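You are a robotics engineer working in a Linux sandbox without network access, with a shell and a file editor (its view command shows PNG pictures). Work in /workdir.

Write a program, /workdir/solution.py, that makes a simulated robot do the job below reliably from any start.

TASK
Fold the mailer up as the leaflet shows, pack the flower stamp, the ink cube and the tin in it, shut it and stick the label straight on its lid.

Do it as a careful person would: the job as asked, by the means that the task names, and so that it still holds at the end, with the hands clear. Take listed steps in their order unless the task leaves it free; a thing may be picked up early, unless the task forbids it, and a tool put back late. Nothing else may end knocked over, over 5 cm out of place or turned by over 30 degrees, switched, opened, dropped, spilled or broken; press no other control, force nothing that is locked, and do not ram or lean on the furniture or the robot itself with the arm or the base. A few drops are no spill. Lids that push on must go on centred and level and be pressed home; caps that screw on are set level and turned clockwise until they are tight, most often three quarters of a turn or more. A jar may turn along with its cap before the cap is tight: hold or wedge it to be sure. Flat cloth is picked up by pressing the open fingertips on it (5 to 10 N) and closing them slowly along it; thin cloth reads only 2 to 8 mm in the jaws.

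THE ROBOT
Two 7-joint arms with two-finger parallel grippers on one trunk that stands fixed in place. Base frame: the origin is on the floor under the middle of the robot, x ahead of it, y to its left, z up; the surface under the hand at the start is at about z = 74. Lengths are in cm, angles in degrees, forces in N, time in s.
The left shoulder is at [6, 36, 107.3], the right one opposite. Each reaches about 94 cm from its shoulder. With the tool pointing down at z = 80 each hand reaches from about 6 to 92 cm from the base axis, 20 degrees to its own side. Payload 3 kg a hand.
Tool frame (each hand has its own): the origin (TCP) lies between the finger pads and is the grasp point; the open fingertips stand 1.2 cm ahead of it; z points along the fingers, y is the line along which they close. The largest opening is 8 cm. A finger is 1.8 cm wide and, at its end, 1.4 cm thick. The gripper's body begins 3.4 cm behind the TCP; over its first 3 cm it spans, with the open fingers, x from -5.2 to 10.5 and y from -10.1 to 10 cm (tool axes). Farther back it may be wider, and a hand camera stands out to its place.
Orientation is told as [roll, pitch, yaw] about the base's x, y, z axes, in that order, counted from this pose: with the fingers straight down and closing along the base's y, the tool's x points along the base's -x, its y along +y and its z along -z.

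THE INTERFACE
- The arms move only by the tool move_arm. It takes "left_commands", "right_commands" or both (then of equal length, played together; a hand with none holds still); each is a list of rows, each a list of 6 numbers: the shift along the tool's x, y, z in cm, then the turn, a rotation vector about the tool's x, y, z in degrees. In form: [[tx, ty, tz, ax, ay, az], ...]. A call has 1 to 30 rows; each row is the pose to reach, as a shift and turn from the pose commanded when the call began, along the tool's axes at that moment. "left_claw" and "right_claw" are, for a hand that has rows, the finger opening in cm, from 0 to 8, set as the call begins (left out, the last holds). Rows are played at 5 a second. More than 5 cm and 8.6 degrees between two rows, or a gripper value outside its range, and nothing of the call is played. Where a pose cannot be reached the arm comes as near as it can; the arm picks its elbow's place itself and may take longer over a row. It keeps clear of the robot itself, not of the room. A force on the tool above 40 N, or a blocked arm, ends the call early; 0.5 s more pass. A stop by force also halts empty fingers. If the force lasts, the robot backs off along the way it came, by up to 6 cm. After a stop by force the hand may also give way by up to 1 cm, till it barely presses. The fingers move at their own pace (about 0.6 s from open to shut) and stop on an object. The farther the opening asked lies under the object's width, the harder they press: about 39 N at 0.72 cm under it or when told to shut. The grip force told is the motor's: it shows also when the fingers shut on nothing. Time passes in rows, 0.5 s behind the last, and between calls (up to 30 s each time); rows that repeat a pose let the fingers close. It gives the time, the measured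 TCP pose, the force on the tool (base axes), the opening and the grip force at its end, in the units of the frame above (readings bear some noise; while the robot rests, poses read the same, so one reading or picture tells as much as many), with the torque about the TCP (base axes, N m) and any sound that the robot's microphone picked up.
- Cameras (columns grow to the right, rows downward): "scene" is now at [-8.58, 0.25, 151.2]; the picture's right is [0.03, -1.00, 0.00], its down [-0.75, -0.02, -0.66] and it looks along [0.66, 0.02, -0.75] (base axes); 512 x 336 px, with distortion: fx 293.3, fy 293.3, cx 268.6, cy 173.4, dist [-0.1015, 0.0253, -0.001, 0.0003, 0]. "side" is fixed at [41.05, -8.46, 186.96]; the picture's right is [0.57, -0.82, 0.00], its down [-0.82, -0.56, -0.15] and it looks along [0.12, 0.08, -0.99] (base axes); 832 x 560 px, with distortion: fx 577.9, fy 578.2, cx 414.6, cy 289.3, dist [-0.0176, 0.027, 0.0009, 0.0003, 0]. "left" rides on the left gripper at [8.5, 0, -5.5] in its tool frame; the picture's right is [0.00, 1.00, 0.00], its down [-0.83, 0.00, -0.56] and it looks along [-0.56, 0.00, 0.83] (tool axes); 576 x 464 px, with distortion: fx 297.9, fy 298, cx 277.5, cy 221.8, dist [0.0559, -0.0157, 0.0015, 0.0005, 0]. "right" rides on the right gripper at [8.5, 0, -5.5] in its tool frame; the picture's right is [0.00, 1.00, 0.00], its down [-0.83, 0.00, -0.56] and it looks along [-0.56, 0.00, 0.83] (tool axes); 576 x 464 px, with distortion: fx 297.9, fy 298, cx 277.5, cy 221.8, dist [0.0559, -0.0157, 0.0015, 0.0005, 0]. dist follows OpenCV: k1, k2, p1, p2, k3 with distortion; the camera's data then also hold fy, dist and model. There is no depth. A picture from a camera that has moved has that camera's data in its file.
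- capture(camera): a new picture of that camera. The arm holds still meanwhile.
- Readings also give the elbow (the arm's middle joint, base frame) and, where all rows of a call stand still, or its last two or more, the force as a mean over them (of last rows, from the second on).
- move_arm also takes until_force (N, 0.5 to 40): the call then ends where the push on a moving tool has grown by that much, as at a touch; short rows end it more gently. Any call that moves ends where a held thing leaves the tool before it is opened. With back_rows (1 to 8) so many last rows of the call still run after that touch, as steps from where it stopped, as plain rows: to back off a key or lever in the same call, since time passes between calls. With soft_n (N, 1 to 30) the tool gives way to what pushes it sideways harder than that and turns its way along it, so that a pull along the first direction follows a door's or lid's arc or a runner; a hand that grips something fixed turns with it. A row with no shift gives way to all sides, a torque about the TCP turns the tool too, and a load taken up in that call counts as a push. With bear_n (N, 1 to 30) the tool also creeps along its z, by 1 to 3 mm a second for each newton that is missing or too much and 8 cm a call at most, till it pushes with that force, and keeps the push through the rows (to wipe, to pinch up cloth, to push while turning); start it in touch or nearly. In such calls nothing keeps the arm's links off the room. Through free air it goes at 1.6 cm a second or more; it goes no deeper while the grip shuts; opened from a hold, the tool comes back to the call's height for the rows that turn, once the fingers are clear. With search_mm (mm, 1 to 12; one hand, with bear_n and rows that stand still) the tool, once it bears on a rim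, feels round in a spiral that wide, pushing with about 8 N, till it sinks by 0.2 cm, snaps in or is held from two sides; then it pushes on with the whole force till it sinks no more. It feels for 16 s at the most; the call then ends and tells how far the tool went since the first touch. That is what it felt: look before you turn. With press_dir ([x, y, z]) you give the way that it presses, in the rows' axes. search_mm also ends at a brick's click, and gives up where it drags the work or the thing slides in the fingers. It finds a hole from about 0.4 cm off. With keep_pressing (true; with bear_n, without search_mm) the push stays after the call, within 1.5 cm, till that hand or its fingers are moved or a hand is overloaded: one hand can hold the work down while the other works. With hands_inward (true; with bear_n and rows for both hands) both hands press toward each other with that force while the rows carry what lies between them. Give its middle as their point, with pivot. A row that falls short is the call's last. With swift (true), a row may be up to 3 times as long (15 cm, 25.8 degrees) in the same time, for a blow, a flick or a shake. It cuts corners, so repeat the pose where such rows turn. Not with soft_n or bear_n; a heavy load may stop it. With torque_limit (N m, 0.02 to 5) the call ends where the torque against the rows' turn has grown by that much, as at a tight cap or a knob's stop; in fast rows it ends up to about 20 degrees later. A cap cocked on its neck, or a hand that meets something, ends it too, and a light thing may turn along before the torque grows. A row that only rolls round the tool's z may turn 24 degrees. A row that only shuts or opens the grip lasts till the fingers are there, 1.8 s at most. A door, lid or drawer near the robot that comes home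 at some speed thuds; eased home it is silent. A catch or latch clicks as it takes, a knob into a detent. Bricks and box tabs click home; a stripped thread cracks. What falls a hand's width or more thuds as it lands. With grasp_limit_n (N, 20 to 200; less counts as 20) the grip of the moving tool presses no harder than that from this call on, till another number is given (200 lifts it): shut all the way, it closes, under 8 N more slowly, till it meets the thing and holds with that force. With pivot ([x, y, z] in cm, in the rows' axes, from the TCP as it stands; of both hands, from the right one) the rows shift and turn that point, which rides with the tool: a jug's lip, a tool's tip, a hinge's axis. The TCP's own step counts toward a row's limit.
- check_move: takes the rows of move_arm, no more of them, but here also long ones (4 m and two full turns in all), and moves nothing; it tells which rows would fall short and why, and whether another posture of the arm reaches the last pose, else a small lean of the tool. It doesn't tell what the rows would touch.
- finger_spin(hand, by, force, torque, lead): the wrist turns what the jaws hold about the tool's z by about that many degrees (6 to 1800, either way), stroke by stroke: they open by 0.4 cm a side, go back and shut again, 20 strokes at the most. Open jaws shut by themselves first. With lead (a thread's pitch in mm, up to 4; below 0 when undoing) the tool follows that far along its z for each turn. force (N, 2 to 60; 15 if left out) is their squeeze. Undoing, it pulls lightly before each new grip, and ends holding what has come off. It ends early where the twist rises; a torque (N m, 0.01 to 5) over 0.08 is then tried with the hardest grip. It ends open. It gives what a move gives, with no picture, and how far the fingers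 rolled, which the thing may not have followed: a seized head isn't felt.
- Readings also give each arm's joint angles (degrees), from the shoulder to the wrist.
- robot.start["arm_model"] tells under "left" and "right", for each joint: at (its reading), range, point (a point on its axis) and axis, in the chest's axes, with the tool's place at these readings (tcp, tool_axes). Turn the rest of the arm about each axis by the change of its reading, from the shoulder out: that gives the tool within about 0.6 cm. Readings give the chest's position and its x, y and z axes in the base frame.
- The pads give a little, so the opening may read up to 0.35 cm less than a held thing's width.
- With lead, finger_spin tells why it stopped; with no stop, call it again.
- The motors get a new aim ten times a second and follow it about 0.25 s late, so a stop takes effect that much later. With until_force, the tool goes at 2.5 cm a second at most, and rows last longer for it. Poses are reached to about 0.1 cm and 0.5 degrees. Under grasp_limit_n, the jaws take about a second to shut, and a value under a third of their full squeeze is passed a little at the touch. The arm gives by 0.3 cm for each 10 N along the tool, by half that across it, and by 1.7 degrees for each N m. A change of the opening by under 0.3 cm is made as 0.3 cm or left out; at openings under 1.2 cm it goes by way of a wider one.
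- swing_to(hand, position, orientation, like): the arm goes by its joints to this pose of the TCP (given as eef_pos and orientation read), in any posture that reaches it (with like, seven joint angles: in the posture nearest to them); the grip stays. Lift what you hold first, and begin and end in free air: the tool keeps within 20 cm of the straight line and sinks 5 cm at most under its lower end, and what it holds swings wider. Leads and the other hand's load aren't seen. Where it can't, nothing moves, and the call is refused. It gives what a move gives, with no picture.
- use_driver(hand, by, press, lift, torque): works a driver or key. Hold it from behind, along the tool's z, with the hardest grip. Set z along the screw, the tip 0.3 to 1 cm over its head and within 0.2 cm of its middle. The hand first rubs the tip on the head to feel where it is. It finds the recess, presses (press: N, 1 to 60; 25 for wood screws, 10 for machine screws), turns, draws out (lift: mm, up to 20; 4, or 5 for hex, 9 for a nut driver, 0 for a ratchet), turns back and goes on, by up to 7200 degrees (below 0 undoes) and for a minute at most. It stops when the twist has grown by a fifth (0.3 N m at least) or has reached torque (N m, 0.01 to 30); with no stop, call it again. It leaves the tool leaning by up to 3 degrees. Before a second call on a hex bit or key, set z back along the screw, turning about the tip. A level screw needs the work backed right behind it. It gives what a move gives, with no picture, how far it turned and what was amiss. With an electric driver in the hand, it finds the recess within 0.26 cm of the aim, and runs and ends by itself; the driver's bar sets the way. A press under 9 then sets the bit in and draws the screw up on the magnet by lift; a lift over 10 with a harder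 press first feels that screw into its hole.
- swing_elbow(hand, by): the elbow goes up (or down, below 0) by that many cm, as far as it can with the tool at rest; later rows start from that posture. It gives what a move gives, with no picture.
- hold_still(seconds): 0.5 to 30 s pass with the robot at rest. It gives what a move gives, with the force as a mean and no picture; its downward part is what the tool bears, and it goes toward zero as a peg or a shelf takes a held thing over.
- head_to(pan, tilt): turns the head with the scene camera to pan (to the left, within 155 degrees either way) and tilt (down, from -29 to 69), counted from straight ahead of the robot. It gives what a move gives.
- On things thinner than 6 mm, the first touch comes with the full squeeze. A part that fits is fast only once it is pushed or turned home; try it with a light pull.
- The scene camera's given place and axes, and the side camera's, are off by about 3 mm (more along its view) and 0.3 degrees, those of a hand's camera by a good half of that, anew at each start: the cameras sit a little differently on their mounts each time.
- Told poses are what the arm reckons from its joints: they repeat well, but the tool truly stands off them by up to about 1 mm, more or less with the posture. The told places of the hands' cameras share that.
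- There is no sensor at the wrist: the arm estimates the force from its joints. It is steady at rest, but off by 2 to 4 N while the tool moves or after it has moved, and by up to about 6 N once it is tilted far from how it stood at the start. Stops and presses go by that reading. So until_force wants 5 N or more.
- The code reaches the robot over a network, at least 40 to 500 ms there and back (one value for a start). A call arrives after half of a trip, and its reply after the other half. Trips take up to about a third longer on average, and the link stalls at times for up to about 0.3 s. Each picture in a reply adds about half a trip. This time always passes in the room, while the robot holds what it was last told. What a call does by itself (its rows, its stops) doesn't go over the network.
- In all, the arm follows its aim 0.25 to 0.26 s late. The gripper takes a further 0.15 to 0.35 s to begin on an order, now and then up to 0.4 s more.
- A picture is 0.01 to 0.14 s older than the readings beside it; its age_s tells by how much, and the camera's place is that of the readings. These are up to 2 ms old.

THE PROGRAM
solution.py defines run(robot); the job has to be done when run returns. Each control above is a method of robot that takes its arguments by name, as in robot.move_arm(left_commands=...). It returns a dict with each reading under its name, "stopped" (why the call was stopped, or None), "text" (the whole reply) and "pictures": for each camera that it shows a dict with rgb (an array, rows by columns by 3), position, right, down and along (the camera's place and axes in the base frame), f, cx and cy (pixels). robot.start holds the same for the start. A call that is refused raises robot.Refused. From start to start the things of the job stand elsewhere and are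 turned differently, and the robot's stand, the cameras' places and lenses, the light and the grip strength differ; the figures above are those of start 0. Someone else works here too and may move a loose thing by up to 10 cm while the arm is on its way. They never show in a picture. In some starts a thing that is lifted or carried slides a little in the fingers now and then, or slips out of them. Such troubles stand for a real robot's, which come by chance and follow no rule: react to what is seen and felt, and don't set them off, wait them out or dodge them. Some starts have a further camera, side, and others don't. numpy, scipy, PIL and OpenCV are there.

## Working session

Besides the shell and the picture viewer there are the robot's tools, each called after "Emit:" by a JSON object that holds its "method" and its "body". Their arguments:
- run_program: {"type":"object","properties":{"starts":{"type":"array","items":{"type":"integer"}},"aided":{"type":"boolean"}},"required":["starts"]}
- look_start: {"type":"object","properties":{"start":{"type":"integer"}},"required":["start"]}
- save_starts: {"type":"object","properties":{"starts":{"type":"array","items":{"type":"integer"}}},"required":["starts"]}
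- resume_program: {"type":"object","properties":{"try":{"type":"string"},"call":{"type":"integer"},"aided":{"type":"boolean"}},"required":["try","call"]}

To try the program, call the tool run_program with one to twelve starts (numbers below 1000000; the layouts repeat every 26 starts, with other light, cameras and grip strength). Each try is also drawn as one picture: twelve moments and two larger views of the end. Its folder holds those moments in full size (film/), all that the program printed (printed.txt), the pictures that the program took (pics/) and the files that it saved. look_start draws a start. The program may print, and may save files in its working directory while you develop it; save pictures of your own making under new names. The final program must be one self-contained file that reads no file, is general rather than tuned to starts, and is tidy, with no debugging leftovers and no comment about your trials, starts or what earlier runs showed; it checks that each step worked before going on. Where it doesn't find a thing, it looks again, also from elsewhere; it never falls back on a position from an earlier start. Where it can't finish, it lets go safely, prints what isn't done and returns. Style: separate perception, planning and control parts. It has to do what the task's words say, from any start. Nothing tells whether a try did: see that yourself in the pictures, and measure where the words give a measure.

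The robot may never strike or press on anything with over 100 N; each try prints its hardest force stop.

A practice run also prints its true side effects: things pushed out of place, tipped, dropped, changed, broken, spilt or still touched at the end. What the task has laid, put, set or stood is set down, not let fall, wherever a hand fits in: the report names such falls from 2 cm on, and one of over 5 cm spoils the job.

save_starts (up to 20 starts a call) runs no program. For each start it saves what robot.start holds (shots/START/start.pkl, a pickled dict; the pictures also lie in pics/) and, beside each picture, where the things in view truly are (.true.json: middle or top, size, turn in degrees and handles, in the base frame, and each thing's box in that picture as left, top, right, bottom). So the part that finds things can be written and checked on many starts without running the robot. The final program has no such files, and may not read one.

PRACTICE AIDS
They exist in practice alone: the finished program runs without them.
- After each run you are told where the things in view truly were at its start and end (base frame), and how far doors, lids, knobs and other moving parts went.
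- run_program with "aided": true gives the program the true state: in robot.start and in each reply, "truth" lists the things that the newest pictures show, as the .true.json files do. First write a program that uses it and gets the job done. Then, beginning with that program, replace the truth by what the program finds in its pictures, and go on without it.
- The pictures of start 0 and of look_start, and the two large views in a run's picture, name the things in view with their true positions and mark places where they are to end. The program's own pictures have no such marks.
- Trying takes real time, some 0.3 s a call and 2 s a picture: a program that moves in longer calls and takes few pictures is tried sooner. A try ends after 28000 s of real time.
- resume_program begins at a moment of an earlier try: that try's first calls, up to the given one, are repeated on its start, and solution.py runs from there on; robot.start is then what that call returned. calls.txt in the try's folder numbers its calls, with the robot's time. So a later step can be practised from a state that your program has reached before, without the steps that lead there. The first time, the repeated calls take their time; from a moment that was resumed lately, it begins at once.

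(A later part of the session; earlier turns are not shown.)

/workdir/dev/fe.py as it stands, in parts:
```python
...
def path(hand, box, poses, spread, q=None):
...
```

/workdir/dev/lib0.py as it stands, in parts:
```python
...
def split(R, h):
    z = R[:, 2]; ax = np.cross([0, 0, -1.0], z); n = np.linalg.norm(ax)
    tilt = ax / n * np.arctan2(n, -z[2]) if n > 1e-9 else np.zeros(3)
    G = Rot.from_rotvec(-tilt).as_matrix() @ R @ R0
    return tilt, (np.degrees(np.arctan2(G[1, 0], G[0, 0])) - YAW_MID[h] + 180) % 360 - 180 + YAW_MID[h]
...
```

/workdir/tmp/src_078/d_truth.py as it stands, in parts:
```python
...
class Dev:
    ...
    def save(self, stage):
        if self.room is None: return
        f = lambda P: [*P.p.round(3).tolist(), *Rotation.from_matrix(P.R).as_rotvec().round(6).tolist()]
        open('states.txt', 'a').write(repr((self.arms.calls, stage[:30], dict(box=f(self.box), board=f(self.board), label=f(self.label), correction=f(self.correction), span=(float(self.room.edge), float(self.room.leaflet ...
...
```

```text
truly, at the start (base frame, cm): mailer middle [44.2, -1.1, 74.1], turned -26.0 degrees; flower stamp middle [44.3, 32.6, 75.8], turned 131.0 degrees; mailer inside top [44.4, -0.8, 74.2], turned -26.0 degrees; ink cube middle [51.0, 37.6, 75.8], turned 121.0 degrees; tin middle [57.6, 42.6, 75.7], turned 127.0 degrees; label middle [55.4, -30.2, 81.5], turned -114.0 degrees; mailer front wall middle [40.2, -9.1, 74.1], turned to 0.0 degrees (shut 90.0, open 0.0); mailer left front ear middle [30.5, -4.1, 74.1], turned to -0.0 degrees (shut 90.0, open 0.0); mailer left outer wall middle [33.7, 4.1, 74.1], turned to -0.0 degrees (shut 90.0, open 0.0); mailer back wall middle [48.2, 6.9, 74.1], turned to -0.0 degrees (shut 90.0, open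 0.0); project board middle [51.0, 37.6, 74.4], turned 127.0 degrees; mailer right front ear middle [50.1, -13.9, 74.1], turned to -0.0 degrees (shut 90.0, open 0.0); mailer left wall top middle [30.8, 5.6, 74.1], turned to -0.0 degrees (shut 90.0, open 0.0); mailer right outer wall middle [54.7, -6.4, 74.1], turned to -0.0 degrees (shut 90.0, open 0.0); mailer left back ear middle [38.3, 11.6, 74.1], turned to 0.0 degrees (shut 90.0, open 0.0); mailer left inner wall middle [27.8, 7.0, 74.1], turned to -0.0 degrees (shut 90.0, open 0.0)
truly, at the end (base frame, cm): mailer middle [47.3, 10.1, 74.1], turned -91.0 degrees; flower stamp middle [44.5, 7.6, 75.1], turned 89.0 degrees; mailer inside top [47.7, 10.1, 74.2], turned -91.0 degrees; ink cube middle [44.8, 13.0, 75.1], turned 179.0 degrees; tin middle [48.8, 11.0, 75.0], turned 167.0 degrees; label middle [47.5, 8.0, 80.2], turned -92.0 degrees; mailer lid middle [47.4, 10.1, 80.1], turned to 91.5 degrees (shut 90.0, open 0.0); mailer right wall top middle [47.1, 1.7, 80.3], turned to 85.4 degrees (shut 90.0, open 0.0); mailer right lid wing middle [47.2, 2.7, 77.8], turned to 99.0 degrees (shut 90.0, open 0.0); mailer back wall middle [53.2, 10.0, 77.2], turned to 90.6 degrees (shut 90.0, open 0.0); mailer left wall top middle [47.5, 18.5, 80.3], turned to 87.1 degrees (shut 90.0, open 0.0); mailer right inner wall middle [47.2, 2.0, 77.3], turned to 93.9 degrees (shut 90.0, open 0.0); mailer right outer wall middle [47.1, 1.5, 77.2], turned to 89.6 degrees (shut 90.0, open 0.0); mailer right back ear middle [50.4, 1.7, 77.0], turned to 89.5 degrees (shut 90.0, open 0.0); mailer tuck flap middle [41.7, 10.2, 77.1], turned to 88.1 degrees (shut 90.0, open 0.0); mailer front wall middle [41.5, 10.2, 77.2], turned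 to 89.6 degrees (shut 90.0, open 0.0)
truly, parts that move: mailer front wall turns from 90 (shut) to 0 (open) degrees: 0 at the start, 0 to 147.1 on the way, 89.6 at the end; mailer left front ear turns from 90 (shut) to 0 (open) degrees: -0 at the start, -12.9 to 154.2 on the way, 89.5 at the end; mailer left outer wall turns from 90 (shut) to 0 (open) degrees: -0 at the start, -0.8 to 90.4 on the way, 89.6 at the end; mailer back wall turns from 90 (shut) to 0 (open) degrees: -0 at the start, -0 to 146 on the way, 90.6 at the end; mailer right front ear turns from 90 (shut) to 0 (open) degrees: -0 at the start, -12.9 to 162.9 on the way, 89.5 at the end; mailer left wall top turns from 90 (shut) to 0 (open) degrees: -0 at the start, -3.4 to 90.4 on the way, 87.1 at the end; mailer right outer wall turns from 90 (shut) to 0 (open) degrees: -0 at the start, -1.9 to 90.5 on the way, 89.6 at the end; mailer left back ear turns from 90 (shut) to 0 (open) degrees: 0 at the start, -11.3 to 151.9 on the way, 89.5 at the end
The mailer is folded, packed, shut and labelled.

start 1062: the program ran to its end; ended at 967 s after 424 calls; force stops 0; side effects: none; picture: runs/078_start1062/film.png
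truly, at the start (base frame, cm): mailer middle [56.2, -0.7, 74.1], turned -118.0 degrees; flower stamp middle [47.9, 22.8, 75.9], turned 90.0 degrees; mailer inside top [56.6, -0.9, 74.2], turned -118.0 degrees; ink cube middle [56.2, 22.2, 75.9], turned 80.0 degrees; tin middle [64.5, 21.6, 76.0], turned 86.0 degrees; label middle [72.1, -39.9, 81.5], turned -57.0 degrees; mailer right wall top middle [49.2, -14.0, 74.1], turned to 0.0 degrees (shut 90.0, open 0.0); mailer right back ear middle [58.9, -14.5, 74.1], turned to -0.0 degrees (shut 90.0, open 0.0); mailer right outer wall middle [50.8, -11.0, 74.1], turned to -0.0 degrees (shut 90.0, open 0.0); mailer right inner wall middle [47.7, -16.9, 74.1], turned to 0.0 degrees (shut 90.0, open 0.0); mailer right lid wing middle [67.4, -18.0, 74.1], turned to -0.0 degrees (shut 90.0, open 0.0); mailer right front ear middle [43.3, -6.2, 74.1], turned to 0.0 degrees (shut 90.0, open 0.0); mailer back wall middle [64.2, -4.9, 74.1], turned to -0.1 degrees (shut 90.0, open 0.0); project board middle [56.2, 22.2, 74.6], turned 86.0 degrees; mailer lid middle [72.0, -9.0, 74.1], turned to 0.0 degrees (shut 90.0, open 0.0); mailer front wall middle [48.4, 3.5, 74.1], turned to 0.0 degrees (shut 90.0, open 0.0)
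truly, at the end (base frame, cm): mailer middle [50.5, 1.2, 74.1], turned -90.0 degrees; flower stamp middle [48.0, -1.1, 75.1], turned 90.0 degrees; mailer inside top [50.9, 1.2, 74.2], turned -90.0 degrees; ink cube middle [48.3, 4.5, 75.1], turned 90.0 degrees; tin middle [52.3, 1.9, 75.0], turned 126.0 degrees; label middle [50.7, -0.6, 80.2], turned -89.0 degrees; mailer lid middle [50.6, 1.2, 80.1], turned to 91.4 degrees (shut 90.0, open 0.0); mailer right wall top middle [50.6, -7.2, 80.3], turned to 85.6 degrees (shut 90.0, open 0.0); mailer right lid wing middle [50.5, -6.2, 77.8], turned to 98.9 degrees (shut 90.0, open 0.0); mailer back wall middle [56.4, 1.2, 77.2], turned to 90.6 degrees (shut 90.0, open 0.0); mailer left wall top middle [50.5, 9.5, 80.3], turned to 86.7 degrees (shut 90.0, open 0.0); mailer right inner wall middle [50.6, -6.9, 77.3], turned to 93.7 degrees (shut 90.0, open 0.0); mailer right outer wall middle [50.6, -7.4, 77.2], turned to 89.6 degrees (shut 90.0, open 0.0); mailer right back ear middle [53.8, -7.2, 77.0], turned to 89.5 degrees (shut 90.0, open 0.0); mailer tuck flap middle [44.9, 1.1, 77.1], turned to 88.1 degrees (shut 90.0, open 0.0); mailer front wall middle [44.7, 1.1, 77.2], turned to 89.5 degrees (shut 90.0, open 0.0)
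truly, parts that move: mailer right wall top turns from 90 (shut) to 0 (open) degrees: 0 at the start, -3.4 to 89.2 on the way, 85.6 at the end; mailer right back ear turns from 90 (shut) to 0 (open) degrees: -0 at the start, -9.4 to 158.3 on the way, 89.5 at the end; mailer right outer wall turns from 90 (shut) to 0 (open) degrees: -0 at the start, -5.9 to 90.5 on the way, 89.6 at the end; mailer right inner wall turns from 90 (shut) to 0 (open) degrees: 0 at the start, 0 to 141.5 on the way, 93.7 at the end; mailer right lid wing turns from 90 (shut) to 0 (open) degrees: -0 at the start, -1.2 to 169.2 on the way, 98.9 at the end; mailer right front ear turns from 90 (shut) to 0 (open) degrees: 0 at the start, -12.5 to 162 on the way, 89.5 at the end; mailer back wall turns from 90 (shut) to 0 (open) degrees: -0.1 at the start, -0.1 to 145.1 on the way, 90.6 at the end; mailer lid turns from 90 (shut) to 0 (open) degrees: 0 at the start, -5.5 to 91.5 on the way, 91.4 at the end
The mailer is folded, packed, shut and labelled.

start 1065: the program ran to its end; ended at 851 s after 389 calls; force stops 1, the hardest at 40 N; side effects: none; picture: runs/078_start1065/film.png
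truly, at the start (base frame, cm): mailer middle [50.1, -3.6, 74.1], turned -84.0 degrees; flower stamp middle [59.6, 36.7, 75.8], turned -58.0 degrees; mailer inside top [50.5, -3.5, 74.2], turned -84.0 degrees; ink cube middle [52.3, 32.8, 75.8], turned -68.0 degrees; tin middle [44.9, 29.0, 75.7], turned -62.0 degrees; label middle [55.3, -38.5, 81.5], turned -76.0 degrees; mailer right wall top middle [51.8, -18.5, 74.1], turned to 0.0 degrees (shut 90.0, open 0.0); mailer right inner wall middle [52.1, -21.8, 74.1], turned to 0.0 degrees (shut 90.0, open 0.0); project board middle [52.3, 32.8, 74.4], turned -62.0 degrees; mailer right outer wall middle [51.4, -15.2, 74.1], turned to -0.0 degrees (shut 90.0, open 0.0); mailer right back ear middle [60.1, -13.5, 74.1], turned to 0.0 degrees (shut 90.0, open 0.0); mailer right front ear middle [42.6, -15.4, 74.1], turned to -0.0 degrees (shut 90.0, open 0.0); mailer left inner wall middle [48.1, 14.6, 74.1], turned to 0.0 degrees (shut 90.0, open 0.0); label feeder middle [59.5, -37.5, 77.7], turned -76.0 degrees; mailer left wall top middle [48.4, 11.3, 74.1], turned to 0.0 degrees (shut 90.0, open 0.0); mailer back wall middle [59.0, -2.6, 74.1], turned to -0.0 degrees (shut 90.0, open 0.0)
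truly, at the end (base frame, cm): mailer middle [47.7, 2.5, 74.1], turned -87.0 degrees; flower stamp middle [45.2, 0.0, 75.1], turned -84.0 degrees; mailer inside top [48.1, 2.5, 74.2], turned -87.0 degrees; ink cube middle [44.9, 5.8, 75.1], turned 4.0 degrees; tin middle [49.4, 3.7, 75.0], turned -18.0 degrees; label middle [48.1, 0.7, 80.2], turned -87.0 degrees; mailer lid middle [47.7, 2.5, 80.1], turned to 91.5 degrees (shut 90.0, open 0.0); mailer right wall top middle [48.2, -5.9, 80.3], turned to 87.8 degrees (shut 90.0, open 0.0); mailer right lid wing middle [48.1, -4.9, 77.8], turned to 97.9 degrees (shut 90.0, open 0.0); mailer left wall top middle [47.2, 10.9, 80.3], turned to 84.5 degrees (shut 90.0, open 0.0); mailer back wall middle [53.5, 2.8, 77.2], turned to 90.6 degrees (shut 90.0, open 0.0); mailer right inner wall middle [48.2, -5.6, 77.3], turned to 91.5 degrees (shut 90.0, open 0.0); mailer right outer wall middle [48.2, -6.1, 77.2], turned to 89.6 degrees (shut 90.0, open 0.0); mailer tuck flap middle [42.0, 2.2, 77.1], turned to 88.1 degrees (shut 90.0, open 0.0); mailer front wall middle [41.8, 2.2, 77.2], turned to 89.5 degrees (shut 90.0, open 0.0); mailer left lid wing middle [47.2, 9.9, 77.8], turned to 99.0 degrees (shut 90.0, open 0.0)
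truly, parts that move: mailer right wall top turns from 90 (shut) to 0 (open) degrees: 0 at the start, -3.4 to 89.4 on the way, 87.8 at the end; mailer right inner wall turns from 90 (shut) to 0 (open) degrees: 0 at the start, 0 to 142.7 on the way, 91.5 at the end; mailer right outer wall turns from 90 (shut) to 0 (open) degrees: -0 at the start, -2.5 to 90.5 on the way, 89.6 at the end; mailer right back ear turns from 90 (shut) to 0 (open) degrees: 0 at the start, -12.4 to 157.1 on the way, 89.5 at the end; mailer right front ear turns from 90 (shut) to 0 (open) degrees: -0 at the start, -10 to 158.4 on the way, 89.5 at the end; mailer left inner wall turns from 90 (shut) to 0 (open) degrees: 0 at the start, 0 to 137 on the way, 94.8 at the end; mailer left wall top turns from 90 (shut) to 0 (open) degrees: 0 at the start, -3.4 to 88.1 on the way, 84.5 at the end; mailer back wall turns from 90 (shut) to 0 (open) degrees: -0 at the start, -0 to 146.5 on the way, 90.6 at the end
The mailer is folded, packed, shut and labelled.
```

View /workdir/runs/078_start1040/film.png

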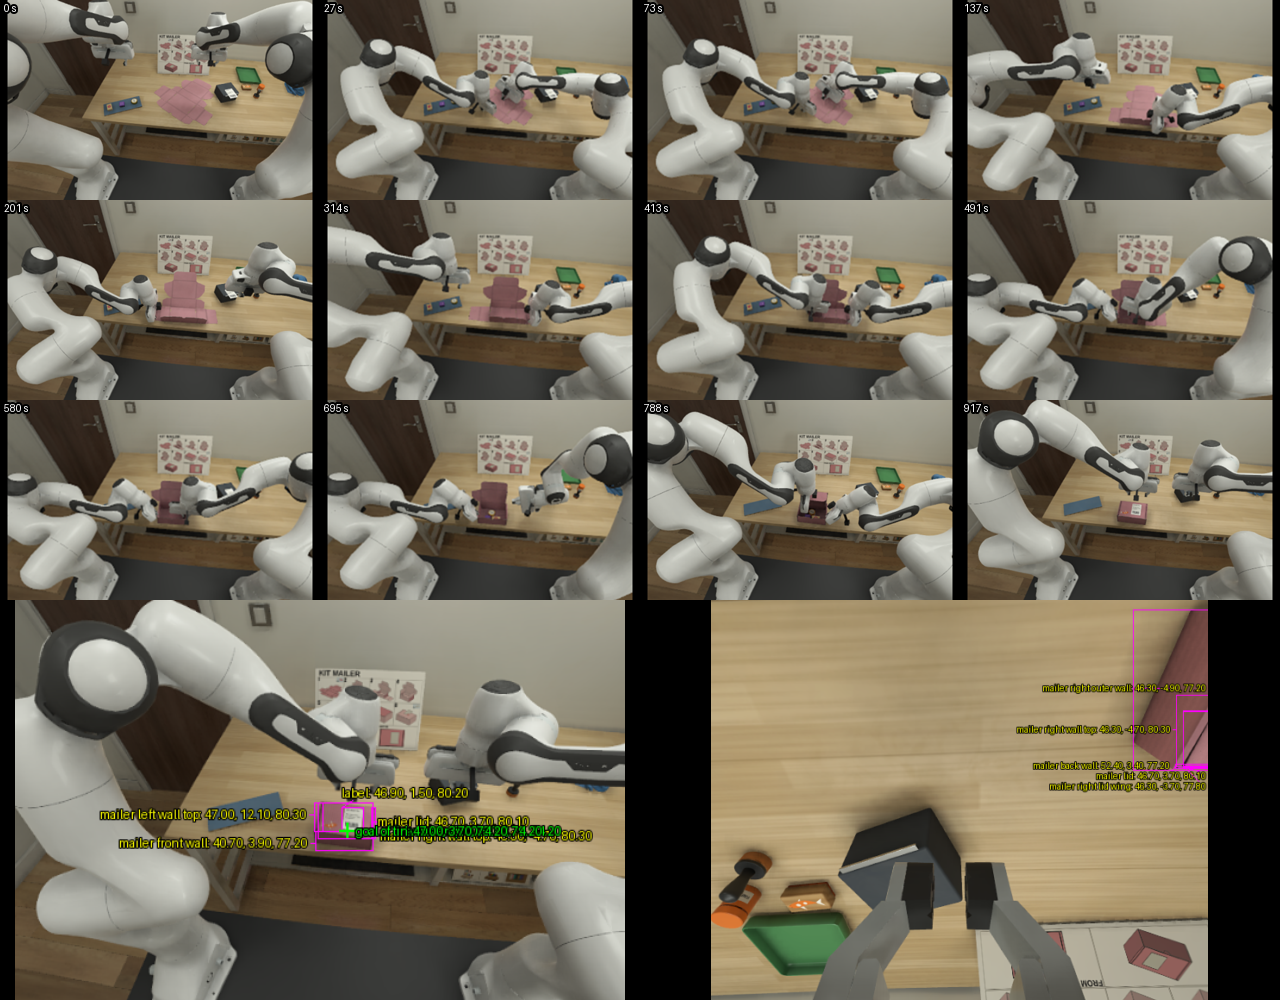

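```bash
cd /workdir; ls runs/078_start1040 runs/078_start1040/film; ls runs/078_start1040/pics | grep png | tr '\n' ' '; echo; ls runs/078_start1056/pics | grep png | tr '\n' ' '; echo; cat runs/078_start1040/printed.txt; grep -v -E "move_arm$|capture$|hold_still$|swing_to$|swing_elbow$" runs/078_start1040/calls.txt | head
```

```text
runs/078_start1040:
calls.txt
film
film.png
pics
printed.txt
solution.py

runs/078_start1040/film:
00_0s.png
01_27s.png
02_73s.png
03_137s.png
04_201s.png
05_314s.png
06_413s.png
07_491s.png
08_580s.png
09_695s.png
10_788s.png
11_917s.png
000_left.png 000_right.png 000_scene.png 000_side.png 002_scene.png 004_left.png 005_right.png 006_scene.png 008_scene.png 009_scene.png 010_scene.png 039_scene.png 062_scene.png 075_scene.png 076_scene.png 101_scene.png 118_scene.png 132_scene.png 167_scene.png 225_scene.png 232_scene.png 254_scene.png 303_scene.png 305_left.png 307_left.png 311_scene.png 321_left.png 323_left.png 327_scene.png 336_left.png 338_left.png 342_scene.png 351_scene.png 368_scene.png 369_left.png 370_right.png 389_scene.png 390_left.png 391_right.png 403_scene.png 421_scene.png 422_left.png 423_right.png 427_right.png 436_scene.png 462_left.png 
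000_left.png 000_right.png 000_scene.png 000_side.png 002_scene.png 004_left.png 005_right.png 006_scene.png 008_scene.png 009_scene.png 010_scene.png 028_scene.png 029_scene.png 056_scene.png 069_scene.png 070_scene.png 095_scene.png 112_scene.png 125_scene.png 160_scene.png 210_scene.png 217_scene.png 239_scene.png 288_scene.png 295_scene.png 297_left.png 299_left.png 303_scene.png 313_left.png 315_left.png 319_scene.png 328_left.png 330_left.png 334_scene.png 343_scene.png 350_scene.png 367_scene.png 368_left.png 369_right.png 388_scene.png 389_left.png 390_right.png 402_scene.png 420_scene.png 421_left.png 422_right.png 426_right.png 437_scene.png 465_right.png 
The mailer is folded, packed, shut and labelled.
```

```bash
cd /workdir; cat > dev/verify.py <<'E'
import sys, glob, re, os, json, numpy as np
from PIL import Image, ImageDraw
run=sys.argv[1]; dirs=sorted(glob.glob(f'runs/{run}_start*'), key=lambda d:int(d.split('start')[1]))
W,H=210,170; im=Image.new('RGB',(W*6,H*((len(dirs)+1)//2)))
for i,d in enumerate(dirs):
    fs=sorted(glob.glob(d+'/pics/*.png')); n=lambda f:int(os.path.basename(f).split('_')[0])
    trip=[(a,b,c) for a,b,c in zip(fs,fs[1:],fs[2:]) if 'scene' in a and 'left' in b and 'right' in c and n(c)-n(a)==2 and n(a)>100]
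    picks=[trip[-2][1], trip[-2][2], fs[-1]]
    for k,f in enumerate(picks):
        p=Image.open(f).convert('RGB')
        if k<2:
            a=np.asarray(p).astype(int); m=(a[...,0]>a[...,1]*1.25)&(a[...,2]>a[...,1]*0.95); ys,xs=np.nonzero(m[:330]); cx,cy=np.median(xs),np.median(ys)
            p=p.crop((cx-105,cy-85,cx+105,cy+85))
        else: p=p.crop((60,0,500,356))
        p=p.resize((W,H),Image.LANCZOS); ImageDraw.Draw(p).text((2,2),d.split('start')[1]+' '+os.path.basename(f)[:-4],fill=(0,0,255)); im.paste(p,((i%2*3+k)*W,i//2*H))
im.save(f'tmp/verify_{run}.png')
E
python3 dev/verify.py 078
```

```text
(no output)
```

View /workdir/tmp/verify_078.png

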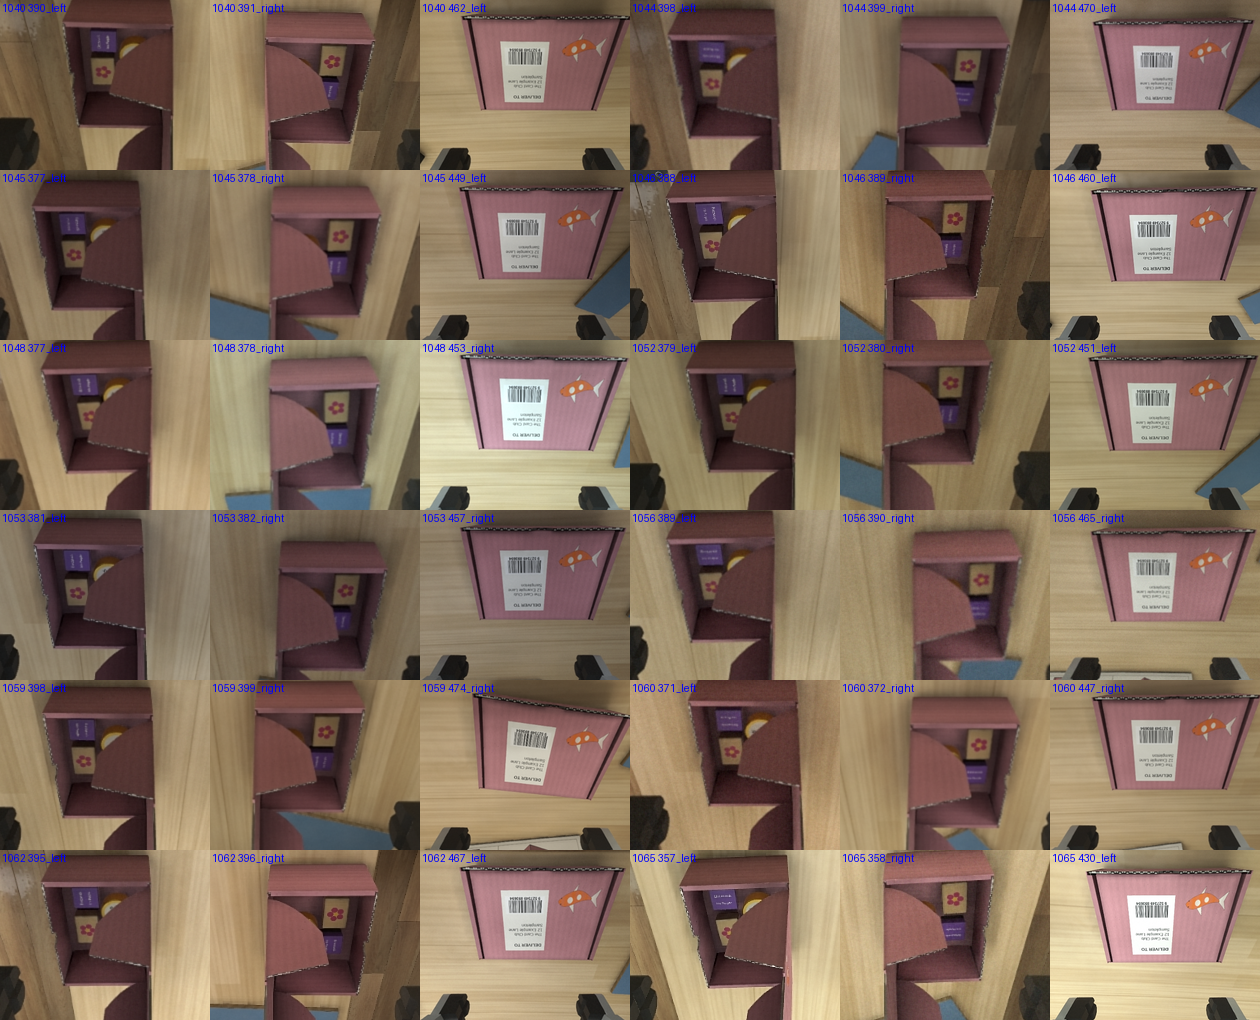

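```bash
cd /workdir; cmp solution.py tmp/final_078.py && echo same; ./build all
```

```text
same
```

Emit:
{"method": "run_program", "body": {"starts": [2601,2602,2603,2607,2609,2610,2611,2614,2615,2619,2623,2624], "aided": true}}

```text
start 2601: the program ran to its end; ended at 1055 s after 399 calls; force stops 0; side effects: none; picture: runs/079_start2601/film.png
truly, at the start (base frame, cm): mailer middle [60.8, -3.3, 74.1], turned -19.0 degrees; flower stamp middle [55.2, 48.7, 75.8], turned 38.0 degrees; mailer inside top [60.9, -2.9, 74.2], turned -19.0 degrees; ink cube middle [59.9, 41.8, 75.8], turned 28.0 degrees; tin middle [64.6, 35.0, 75.7], turned 34.0 degrees; label middle [59.7, -28.0, 81.5], turned -90.0 degrees; label feeder middle [64.0, -28.0, 77.7], turned -90.0 degrees; mailer right front ear middle [68.3, -15.1, 74.1], turned to -0.0 degrees (shut 90.0, open 0.0); mailer front wall middle [57.9, -11.7, 74.1], turned to 0.0 degrees (shut 90.0, open 0.0); mailer right outer wall middle [71.9, -7.0, 74.1], turned to -0.0 degrees (shut 90.0, open 0.0); mailer right wall top middle [75.0, -8.1, 74.1], turned to 0.0 degrees (shut 90.0, open 0.0); mailer right inner wall middle [78.1, -9.1, 74.1], turned to 0.0 degrees (shut 90.0, open 0.0); mailer left front ear middle [47.6, -8.1, 74.1], turned to -0.0 degrees (shut 90.0, open 0.0); mailer left lid wing middle [57.0, 16.9, 74.1], turned to 0.0 degrees (shut 90.0, open 0.0); project board middle [59.9, 41.8, 74.4], turned 34.0 degrees; mailer right back ear middle [74.0, 1.6, 74.1], turned to 0.0 degrees (shut 90.0, open 0.0)
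truly, at the end (base frame, cm): mailer middle [45.9, 11.7, 74.1], turned -86.0 degrees; flower stamp middle [43.5, 9.6, 75.1], turned 94.0 degrees; mailer inside top [46.3, 11.7, 74.2], turned -86.0 degrees; ink cube middle [43.1, 14.9, 75.1], turned 93.0 degrees; tin middle [47.8, 12.9, 75.0], turned 79.0 degrees; label middle [46.4, 9.7, 80.2], turned -85.0 degrees; mailer lid middle [45.9, 11.7, 80.1], turned to 91.5 degrees (shut 90.0, open 0.0); mailer right wall top middle [46.4, 3.3, 80.3], turned to 86.0 degrees (shut 90.0, open 0.0); mailer right lid wing middle [46.4, 4.3, 77.8], turned to 99.6 degrees (shut 90.0, open 0.0); mailer left wall top middle [45.3, 20.0, 80.3], turned to 86.0 degrees (shut 90.0, open 0.0); mailer back wall middle [51.7, 12.1, 77.2], turned to 90.6 degrees (shut 90.0, open 0.0); mailer right inner wall middle [46.4, 3.6, 77.3], turned to 93.4 degrees (shut 90.0, open 0.0); mailer right outer wall middle [46.4, 3.1, 77.2], turned to 89.6 degrees (shut 90.0, open 0.0); mailer right back ear middle [49.6, 3.5, 77.0], turned to 89.5 degrees (shut 90.0, open 0.0); mailer tuck flap middle [40.2, 11.3, 77.1], turned to 88.1 degrees (shut 90.0, open 0.0); mailer front wall middle [40.0, 11.3, 77.2], turned to 89.5 degrees (shut 90.0, open 0.0)
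truly, parts that move: mailer right front ear turns from 90 (shut) to 0 (open) degrees: -0 at the start, -7.2 to 163 on the way, 89.5 at the end; mailer front wall turns from 90 (shut) to 0 (open) degrees: 0 at the start, 0 to 144.3 on the way, 89.5 at the end; mailer right outer wall turns from 90 (shut) to 0 (open) degrees: -0 at the start, -3 to 90.5 on the way, 89.6 at the end; mailer right wall top turns from 90 (shut) to 0 (open) degrees: 0 at the start, -3.5 to 89.1 on the way, 86 at the end; mailer right inner wall turns from 90 (shut) to 0 (open) degrees: 0 at the start, 0 to 142.1 on the way, 93.4 at the end; mailer left front ear turns from 90 (shut) to 0 (open) degrees: -0 at the start, -7.1 to 154.4 on the way, 89.5 at the end; mailer left lid wing turns from 90 (shut) to 0 (open) degrees: 0 at the start, 0 to 168.5 on the way, 99 at the end; mailer right back ear turns from 90 (shut) to 0 (open) degrees: 0 at the start, -12.6 to 155.8 on the way, 89.5 at the end

start 2602: the program ran to its end; ended at 943 s after 423 calls; force stops 12, the hardest at 52 N; side effects: none; picture: runs/079_start2602/film.png
truly, at the start (base frame, cm): mailer middle [51.3, 3.3, 74.1], turned -80.0 degrees; flower stamp middle [45.3, 31.3, 75.8], turned 120.0 degrees; mailer inside top [51.7, 3.4, 74.2], turned -80.0 degrees; ink cube middle [52.7, 35.0, 75.8], turned 110.0 degrees; tin middle [60.1, 38.7, 75.7], turned 116.0 degrees; label middle [61.3, -33.7, 81.5], turned -73.0 degrees; mailer right front ear middle [44.5, -9.0, 74.1], turned to -0.0 degrees (shut 90.0, open 0.0); mailer right outer wall middle [53.3, -8.2, 74.1], turned to -0.0 degrees (shut 90.0, open 0.0); mailer right wall top middle [53.8, -11.5, 74.1], turned to 0.0 degrees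 (shut 90.0, open 0.0); mailer front wall middle [42.5, 1.8, 74.1], turned to 0.0 degrees (shut 90.0, open 0.0); mailer right inner wall middle [54.4, -14.8, 74.1], turned to 0.0 degrees (shut 90.0, open 0.0); mailer right back ear middle [61.8, -6.0, 74.1], turned to 0.0 degrees (shut 90.0, open 0.0); mailer back wall middle [60.1, 4.8, 74.1], turned to -0.0 degrees (shut 90.0, open 0.0); project board middle [52.7, 35.0, 74.4], turned 116.0 degrees; mailer left front ear middle [40.8, 12.6, 74.1], turned to -0.0 degrees (shut 90.0, open 0.0); mailer left inner wall middle [48.2, 21.3, 74.1], turned to 0.0 degrees (shut 90.0, open 0.0)
truly, at the end (base frame, cm): mailer middle [54.8, 3.4, 74.1], turned -116.0 degrees; flower stamp middle [51.0, 2.3, 75.1], turned 68.0 degrees; mailer inside top [55.2, 3.2, 74.2], turned -116.0 degrees; ink cube middle [52.6, 7.7, 75.1], turned 158.0 degrees; tin middle [55.9, 4.1, 75.0], turned 135.0 degrees; label middle [61.3, -33.7, 81.5], turned -73.0 degrees; mailer left lid wing middle [61.0, 10.1, 85.6], turned to 65.2 degrees (shut 90.0, open 0.0); mailer tuck flap middle [55.4, 3.1, 92.0], turned to 67.4 degrees (shut 90.0, open 0.0); mailer right lid wing middle [53.7, -4.3, 85.5], turned to 98.6 degrees (shut 90.0, open 0.0); mailer lid middle [59.0, 1.4, 85.9], turned to 13.0 degrees (shut 90.0, open 0.0); mailer left wall top middle [58.5, 10.9, 80.3], turned to 96.8 degrees (shut 90.0, open 0.0); mailer right wall top middle [51.2, -4.1, 80.3], turned to 86.8 degrees (shut 90.0, open 0.0); mailer left front ear middle [55.6, 12.3, 77.1], turned to 89.5 degrees (shut 90.0, open 0.0); mailer left outer wall middle [58.6, 11.1, 77.2], turned to 89.6 degrees (shut 90.0, open 0.0); mailer left inner wall middle [58.4, 10.7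, 77.2], turned to 83.2 degrees (shut 90.0, open 0.0); mailer right back ear middle [54.1, -5.5, 77.1], turned to 89.5 degrees (shut 90.0, open 0.0)
truly, parts that move: mailer right front ear turns from 90 (shut) to 0 (open) degrees: -0 at the start, -13.9 to 157.8 on the way, 89.5 at the end; mailer right outer wall turns from 90 (shut) to 0 (open) degrees: -0 at the start, -3.2 to 90.5 on the way, 89.6 at the end; mailer right wall top turns from 90 (shut) to 0 (open) degrees: 0 at the start, -3.5 to 89.2 on the way, 86.8 at the end; mailer front wall turns from 90 (shut) to 0 (open) degrees: 0 at the start, 0 to 147.6 on the way, 89.7 at the end; mailer right inner wall turns from 90 (shut) to 0 (open) degrees: 0 at the start, 0 to 141.9 on the way, 92.5 at the end; mailer right back ear turns from 90 (shut) to 0 (open) degrees: 0 at the start, -11.5 to 158.1 on the way, 89.5 at the end; mailer back wall turns from 90 (shut) to 0 (open) degrees: -0 at the start, -0.1 to 146.1 on the way, 89.6 at the end; mailer left front ear turns from 90 (shut) to 0 (open) degrees: -0 at the start, -13.9 to 152.3 on the way, 89.5 at the end

start 2603: the program ran to its end; ended at 914 s after 411 calls; force stops 0; side effects: none; picture: runs/079_start2603/film.png
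truly, at the start (base frame, cm): mailer middle [59.7, -8.3, 74.1], turned -177.0 degrees; flower stamp middle [48.1, 26.5, 75.8], turned 51.0 degrees; mailer inside top [59.7, -8.7, 74.2], turned -177.0 degrees; ink cube middle [54.2, 20.8, 75.8], turned 41.0 degrees; tin middle [60.3, 15.2, 75.7], turned 47.0 degrees; label middle [59.7, -48.0, 81.5], turned -90.0 degrees; mailer right back ear middle [49.2, -17.6, 74.1], turned to 0.0 degrees (shut 90.0, open 0.0); mailer right lid wing middle [50.4, -26.7, 74.1], turned to 0.0 degrees (shut 90.0, open 0.0); mailer right outer wall middle [48.0, -8.8, 74.1], turned to -0.0 degrees (shut 90.0, open 0.0); mailer right wall top middle [44.7, -9.0, 74.1], turned to 0.0 degrees (shut 90.0, open 0.0); mailer back wall middle [60.1, -17.2, 74.1], turned to -0.0 degrees (shut 90.0, open 0.0); mailer right inner wall middle [41.4, -9.1, 74.1], turned to 0.0 degrees (shut 90.0, open 0.0); mailer lid middle [60.5, -26.0, 74.1], turned to 0.0 degrees (shut 90.0, open 0.0); project board middle [54.2, 20.8, 74.4], turned 47.0 degrees; mailer tuck flap middle [60.9, -34.6, 74.1], turned to -0.0 degrees (shut 90.0, open 0.0); mailer right front ear middle [48.4, 0.0, 74.1], turned to -0.0 degrees (shut 90.0, open 0.0)
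truly, at the end (base frame, cm): mailer middle [46.2, -1.7, 74.1], turned -89.0 degrees; flower stamp middle [43.5, -3.9, 75.1], turned 91.0 degrees; mailer inside top [46.6, -1.7, 74.2], turned -89.0 degrees; ink cube middle [43.4, 1.3, 75.1], turned 92.0 degrees; tin middle [47.8, -0.9, 75.0], turned 88.0 degrees; label middle [46.7, -3.6, 80.2], turned -89.0 degrees; mailer lid middle [46.3, -1.7, 80.1], turned to 91.3 degrees (shut 90.0, open 0.0); mailer right wall top middle [46.4, -10.1, 80.3], turned to 86.5 degrees (shut 90.0, open 0.0); mailer right lid wing middle [46.4, -9.1, 77.8], turned to 98.3 degrees (shut 90.0, open 0.0); mailer back wall middle [52.0, -1.6, 77.2], turned to 90.7 degrees (shut 90.0, open 0.0); mailer left wall top middle [46.0, 6.7, 80.3], turned to 86.7 degrees (shut 90.0, open 0.0); mailer right inner wall middle [46.4, -9.8, 77.3], turned to 92.9 degrees (shut 90.0, open 0.0); mailer right outer wall middle [46.4, -10.3, 77.2], turned to 89.6 degrees (shut 90.0, open 0.0); mailer right back ear middle [49.6, -10.0, 77.0], turned to 89.5 degrees (shut 90.0, open 0.0); mailer tuck flap middle [40.6, -1.8, 77.1], turned to 88.2 degrees (shut 90.0, open 0.0); mailer front wall middle [40.4, -1.8, 77.2], turned to 89.6 degrees (shut 90.0, open 0.0)
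truly, parts that move: mailer right back ear turns from 90 (shut) to 0 (open) degrees: 0 at the start, -11.3 to 157.4 on the way, 89.5 at the end; mailer right lid wing turns from 90 (shut) to 0 (open) degrees: 0 at the start, -0.5 to 168.4 on the way, 98.3 at the end; mailer right outer wall turns from 90 (shut) to 0 (open) degrees: -0 at the start, -0.7 to 90.5 on the way, 89.6 at the end; mailer right wall top turns from 90 (shut) to 0 (open) degrees: 0 at the start, -3.5 to 89.9 on the way, 86.5 at the end; mailer back wall turns from 90 (shut) to 0 (open) degrees: -0 at the start, -0 to 146 on the way, 90.7 at the end; mailer right inner wall turns from 90 (shut) to 0 (open) degrees: 0 at the start, 0 to 141.4 on the way, 92.9 at the end; mailer lid turns from 90 (shut) to 0 (open) degrees: 0 at the start, -6 to 91.5 on the way, 91.3 at the end; mailer tuck flap turns from 90 (shut) to 0 (open) degrees: -0 at the start, -0 to 113.6 on the way, 88.2 at the end

start 2607: the program ran to its end; ended at 937 s after 434 calls; force stops 0; side effects: none; picture: runs/079_start2607/film.png
truly, at the start (base frame, cm): mailer middle [40.9, 0.2, 74.1], turned -105.0 degrees; flower stamp middle [42.5, 42.5, 75.8], turned 46.0 degrees; mailer inside top [41.3, 0.1, 74.2], turned -105.0 degrees; ink cube middle [48.0, 36.3, 75.8], turned 36.0 degrees; tin middle [53.5, 30.1, 75.7], turned 42.0 degrees; label middle [47.6, -30.3, 81.5], turned -107.0 degrees; project board middle [48.0, 36.3, 74.4], turned 42.0 degrees; mailer lid middle [58.1, -4.5, 74.1], turned to 0.0 degrees (shut 90.0, open 0.0); mailer back wall middle [49.6, -2.2, 74.1], turned to -0.0 degrees (shut 90.0, open 0.0); mailer left lid wing middle [60.9, 5.2, 74.1], turned to 0.0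 degrees (shut 90.0, open 0.0); mailer right lid wing middle [55.6, -14.3, 74.1], turned to 0.0 degrees (shut 90.0, open 0.0); mailer tuck flap middle [66.3, -6.7, 74.1], turned to -0.0 degrees (shut 90.0, open 0.0); mailer left back ear middle [52.3, 8.4, 74.1], turned to 0.0 degrees (shut 90.0, open 0.0); mailer right back ear middle [46.6, -12.7, 74.1], turned to 0.0 degrees (shut 90.0, open 0.0); mailer left outer wall middle [44.0, 11.5, 74.1], turned to -0.0 degrees (shut 90.0, open 0.0); leaflet middle [83.6, 4.3, 87.3], turned -94.0 degrees
truly, at the end (base frame, cm): mailer middle [46.9, 11.1, 74.1], turned -90.0 degrees; flower stamp middle [44.3, 8.8, 75.1], turned 90.0 degrees; mailer inside top [47.3, 11.1, 74.2], turned -90.0 degrees; ink cube middle [44.5, 14.2, 75.1], turned 91.0 degrees; tin middle [48.4, 11.8, 75.0], turned 76.0 degrees; label middle [47.0, 9.1, 80.2], turned -90.0 degrees; mailer lid middle [47.0, 11.1, 80.1], turned to 91.5 degrees (shut 90.0, open 0.0); mailer right wall top middle [46.9, 2.8, 80.3], turned to 85.8 degrees (shut 90.0, open 0.0); mailer right lid wing middle [46.9, 3.7, 77.8], turned to 98.1 degrees (shut 90.0, open 0.0); mailer back wall middle [52.7, 11.1, 77.2], turned to 90.6 degrees (shut 90.0, open 0.0); mailer left wall top middle [46.9, 19.5, 80.3], turned to 86.9 degrees (shut 90.0, open 0.0); mailer right inner wall middle [46.9, 3.1, 77.3], turned to 93.5 degrees (shut 90.0, open 0.0); mailer right outer wall middle [46.9, 2.5, 77.2], turned to 89.6 degrees (shut 90.0, open 0.0); mailer tuck flap middle [41.3, 11.1, 77.1], turned to 88.1 degrees (shut 90.0, open 0.0); mailer front wall middle [41.0, 11.1, 77.2], turned to 89.5 degrees (shut 90.0, open 0.0); mailer right front ear middle [43.6, 2.8,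 77.1], turned to 89.5 degrees (shut 90.0, open 0.0)
truly, parts that move: mailer lid turns from 90 (shut) to 0 (open) degrees: 0 at the start, -5.4 to 91.5 on the way, 91.5 at the end; mailer back wall turns from 90 (shut) to 0 (open) degrees: -0 at the start, -0 to 146 on the way, 90.6 at the end; mailer left lid wing turns from 90 (shut) to 0 (open) degrees: 0 at the start, 0 to 168.9 on the way, 98.4 at the end; mailer right lid wing turns from 90 (shut) to 0 (open) degrees: 0 at the start, -1.3 to 168.5 on the way, 98.1 at the end; mailer tuck flap turns from 90 (shut) to 0 (open) degrees: -0 at the start, -0 to 113.7 on the way, 88.1 at the end; mailer left back ear turns from 90 (shut) to 0 (open) degrees: 0 at the start, -11.4 to 150.8 on the way, 89.5 at the end; mailer right back ear turns from 90 (shut) to 0 (open) degrees: 0 at the start, -11.4 to 157.3 on the way, 89.5 at the end; mailer left outer wall turns from 90 (shut) to 0 (open) degrees: -0 at the start, -1.9 to 90.5 on the way, 89.6 at the end

start 2609: the program ran to its end; ended at 1053 s after 437 calls; force stops 2, the hardest at 40 N; side effects: none; picture: runs/079_start2609/film.png
truly, at the start (base frame, cm): mailer middle [43.2, 7.6, 74.1], turned -64.0 degrees; flower stamp middle [51.9, 34.4, 75.9], turned -73.0 degrees; mailer inside top [43.6, 7.8, 74.2], turned -64.0 degrees; ink cube middle [43.8, 32.5, 75.9], turned -83.0 degrees; tin middle [35.7, 30.6, 75.9], turned -77.0 degrees; label middle [52.8, -28.7, 81.5], turned -84.0 degrees; mailer right outer wall middle [48.4, -2.9, 74.1], turned to -0.0 degrees (shut 90.0, open 0.0); mailer right back ear middle [55.9, 1.6, 74.1], turned to -0.0 degrees (shut 90.0, open 0.0); mailer right wall top middle [49.8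, -5.9, 74.1], turned to 0.0 degrees (shut 90.0, open 0.0); project board middle [43.8, 32.5, 74.6], turned -77.0 degrees; mailer right inner wall middle [51.3, -8.9, 74.1], turned to 0.0 degrees (shut 90.0, open 0.0); mailer left lid wing middle [55.0, 24.5, 74.1], turned to 0.0 degrees (shut 90.0, open 0.0); mailer back wall middle [51.3, 11.5, 74.1], turned to 0.0 degrees (shut 90.0, open 0.0); mailer right front ear middle [40.1, -6.1, 74.1], turned to -0.0 degrees (shut 90.0, open 0.0); mailer right lid wing middle [63.8, 6.4, 74.1], turned to 0.0 degrees (shut 90.0, open 0.0); mailer front wall middle [35.2, 3.7, 74.1], turned to -0.0 degrees (shut 90.0, open 0.0)
truly, at the end (base frame, cm): mailer middle [46.6, 12.0, 74.1], turned -90.0 degrees; flower stamp middle [43.7, 9.7, 75.1], turned -90.0 degrees; mailer inside top [47.0, 12.0, 74.2], turned -90.0 degrees; ink cube middle [43.6, 15.1, 75.1], turned 0.0 degrees; tin middle [48.1, 12.8, 75.0], turned 103.0 degrees; label middle [46.8, 9.9, 80.2], turned -90.0 degrees; mailer lid middle [46.6, 12.0, 80.1], turned to 91.5 degrees (shut 90.0, open 0.0); mailer right wall top middle [46.6, 3.7, 80.3], turned to 85.6 degrees (shut 90.0, open 0.0); mailer right lid wing middle [46.6, 4.6, 77.8], turned to 98.4 degrees (shut 90.0, open 0.0); mailer back wall middle [52.4, 12.0, 77.2], turned to 90.6 degrees (shut 90.0, open 0.0); mailer left wall top middle [46.6, 20.4, 80.3], turned to 86.7 degrees (shut 90.0, open 0.0); mailer right inner wall middle [46.6, 3.9, 77.3], turned to 93.7 degrees (shut 90.0, open 0.0); mailer right outer wall middle [46.6, 3.4, 77.2], turned to 89.6 degrees (shut 90.0, open 0.0); mailer right back ear middle [49.8, 3.7, 77.0], turned to 89.5 degrees (shut 90.0, open 0.0); mailer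 tuck flap middle [40.9, 12.0, 77.1], turned to 88.1 degrees (shut 90.0, open 0.0); mailer front wall middle [40.7, 12.0, 77.2], turned to 89.6 degrees (shut 90.0, open 0.0)
truly, parts that move: mailer right outer wall turns from 90 (shut) to 0 (open) degrees: -0 at the start, -3.5 to 90.5 on the way, 89.6 at the end; mailer right back ear turns from 90 (shut) to 0 (open) degrees: -0 at the start, -12.8 to 155.2 on the way, 89.5 at the end; mailer right wall top turns from 90 (shut) to 0 (open) degrees: 0 at the start, -3.4 to 89.3 on the way, 85.6 at the end; mailer right inner wall turns from 90 (shut) to 0 (open) degrees: 0 at the start, 0 to 142.1 on the way, 93.7 at the end; mailer left lid wing turns from 90 (shut) to 0 (open) degrees: 0 at the start, 0 to 170.6 on the way, 100.1 at the end; mailer back wall turns from 90 (shut) to 0 (open) degrees: 0 at the start, -0.1 to 146.7 on the way, 90.6 at the end; mailer right front ear turns from 90 (shut) to 0 (open) degrees: -0 at the start, -11.2 to 160.5 on the way, 89.5 at the end; mailer right lid wing turns from 90 (shut) to 0 (open) degrees: 0 at the start, -1.3 to 169 on the way, 98.4 at the end

start 2610: the program ran to its end; ended at 904 s after 410 calls; force stops 0; side effects: none; picture: runs/079_start2610/film.png
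truly, at the start (base frame, cm): mailer middle [54.7, 5.3, 74.1], turned -77.0 degrees; flower stamp middle [72.3, 36.8, 75.8], turned -87.0 degrees; mailer inside top [55.1, 5.4, 74.2], turned -77.0 degrees; ink cube middle [64.0, 37.0, 75.8], turned -97.0 degrees; tin middle [55.7, 37.2, 75.7], turned -91.0 degrees; label middle [66.1, -26.6, 81.5], turned -113.0 degrees; mailer right front ear middle [48.6, -7.3, 74.1], turned to -0.0 degrees (shut 90.0, open 0.0); mailer right outer wall middle [57.4, -6.1, 74.1], turned to -0.0 degrees (shut 90.0, open 0.0); mailer right wall top middle [58.1, -9.3, 74.1], turned to 0.0 degrees (shut 90.0, open 0.0); mailer front wall middle [46.1, 3.3, 74.1], turned to 0.0 degrees (shut 90.0, open 0.0); mailer right inner wall middle [58.9, -12.5, 74.1], turned to 0.0 degrees (shut 90.0, open 0.0); mailer right back ear middle [65.8, -3.3, 74.1], turned to 0.0 degrees (shut 90.0, open 0.0); project board middle [64.0, 37.0, 74.4], turned -91.0 degrees; mailer back wall middle [63.5, 7.4, 74.1], turned to -0.0 degrees (shut 90.0, open 0.0); mailer left front ear middle [43.7, 14.0, 74.1], turned to -0.0 degrees (shut 90.0, open 0.0); mailer left outer wall middle [52.1, 16.7, 74.1], turned to -0.0 degrees (shut 90.0, open 0.0)
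truly, at the end (base frame, cm): mailer middle [48.2, 0.8, 74.1], turned -88.0 degrees; flower stamp middle [46.2, -1.7, 75.1], turned -86.0 degrees; ink cube middle [46.1, 4.2, 75.1], turned -88.0 degrees; tin middle [50.1, 2.0, 75.0], turned -48.0 degrees; label middle [48.9, -1.5, 80.2], turned -88.0 degrees; mailer lid middle [48.3, 0.8, 80.1], turned to 91.5 degrees (shut 90.0, open 0.0); mailer right wall top middle [48.5, -7.6, 80.3], turned to 87.4 degrees (shut 90.0, open 0.0); mailer right lid wing middle [48.4, -6.6, 77.8], turned to 98.4 degrees (shut 90.0, open 0.0); mailer back wall middle [54.1, 1.0, 77.2], turned to 90.6 degrees (shut 90.0, open 0.0); mailer left wall top middle [48.0, 9.2, 80.3], turned to 84.7 degrees (shut 90.0, open 0.0); mailer right inner wall middle [48.5, -7.3, 77.3], turned to 91.9 degrees (shut 90.0, open 0.0); mailer right outer wall middle [48.5, -7.8, 77.2], turned to 89.6 degrees (shut 90.0, open 0.0); mailer right back ear middle [51.7, -7.5, 77.0], turned to 89.5 degrees (shut 90.0, open 0.0); mailer tuck flap middle [42.6, 0.6, 77.1], turned to 88.1 degrees (shut 90.0, open 0.0); mailer front wall middle [42.4, 0.6, 77.2], turned to 89.7 degrees (shut 90.0, open 0.0); mailer right front ear middle [45.2, -7.6, 77.1], turned to 89.5 degrees (shut 90.0, open 0.0)
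truly, parts that move: mailer right front ear turns from 90 (shut) to 0 (open) degrees: -0 at the start, -12.1 to 158.5 on the way, 89.5 at the end; mailer right outer wall turns from 90 (shut) to 0 (open) degrees: -0 at the start, -2.3 to 90.5 on the way, 89.6 at the end; mailer right wall top turns from 90 (shut) to 0 (open) degrees: 0 at the start, -3.5 to 89 on the way, 87.4 at the end; mailer front wall turns from 90 (shut) to 0 (open) degrees: 0 at the start, 0 to 146.7 on the way, 89.7 at the end; mailer right inner wall turns from 90 (shut) to 0 (open) degrees: 0 at the start, 0 to 143 on the way, 91.9 at the end; mailer right back ear turns from 90 (shut) to 0 (open) degrees: 0 at the start, -10.2 to 160.3 on the way, 89.5 at the end; mailer back wall turns from 90 (shut) to 0 (open) degrees: -0 at the start, -0 to 145.5 on the way, 90.6 at the end; mailer left front ear turns from 90 (shut) to 0 (open) degrees: -0 at the start, -12.1 to 150.3 on the way, 89.5 at the end

start 2611: the program ran to its end; ended at 974 s after 442 calls; force stops 1, the hardest at 40 N; side effects: none; picture: runs/079_start2611/film.png
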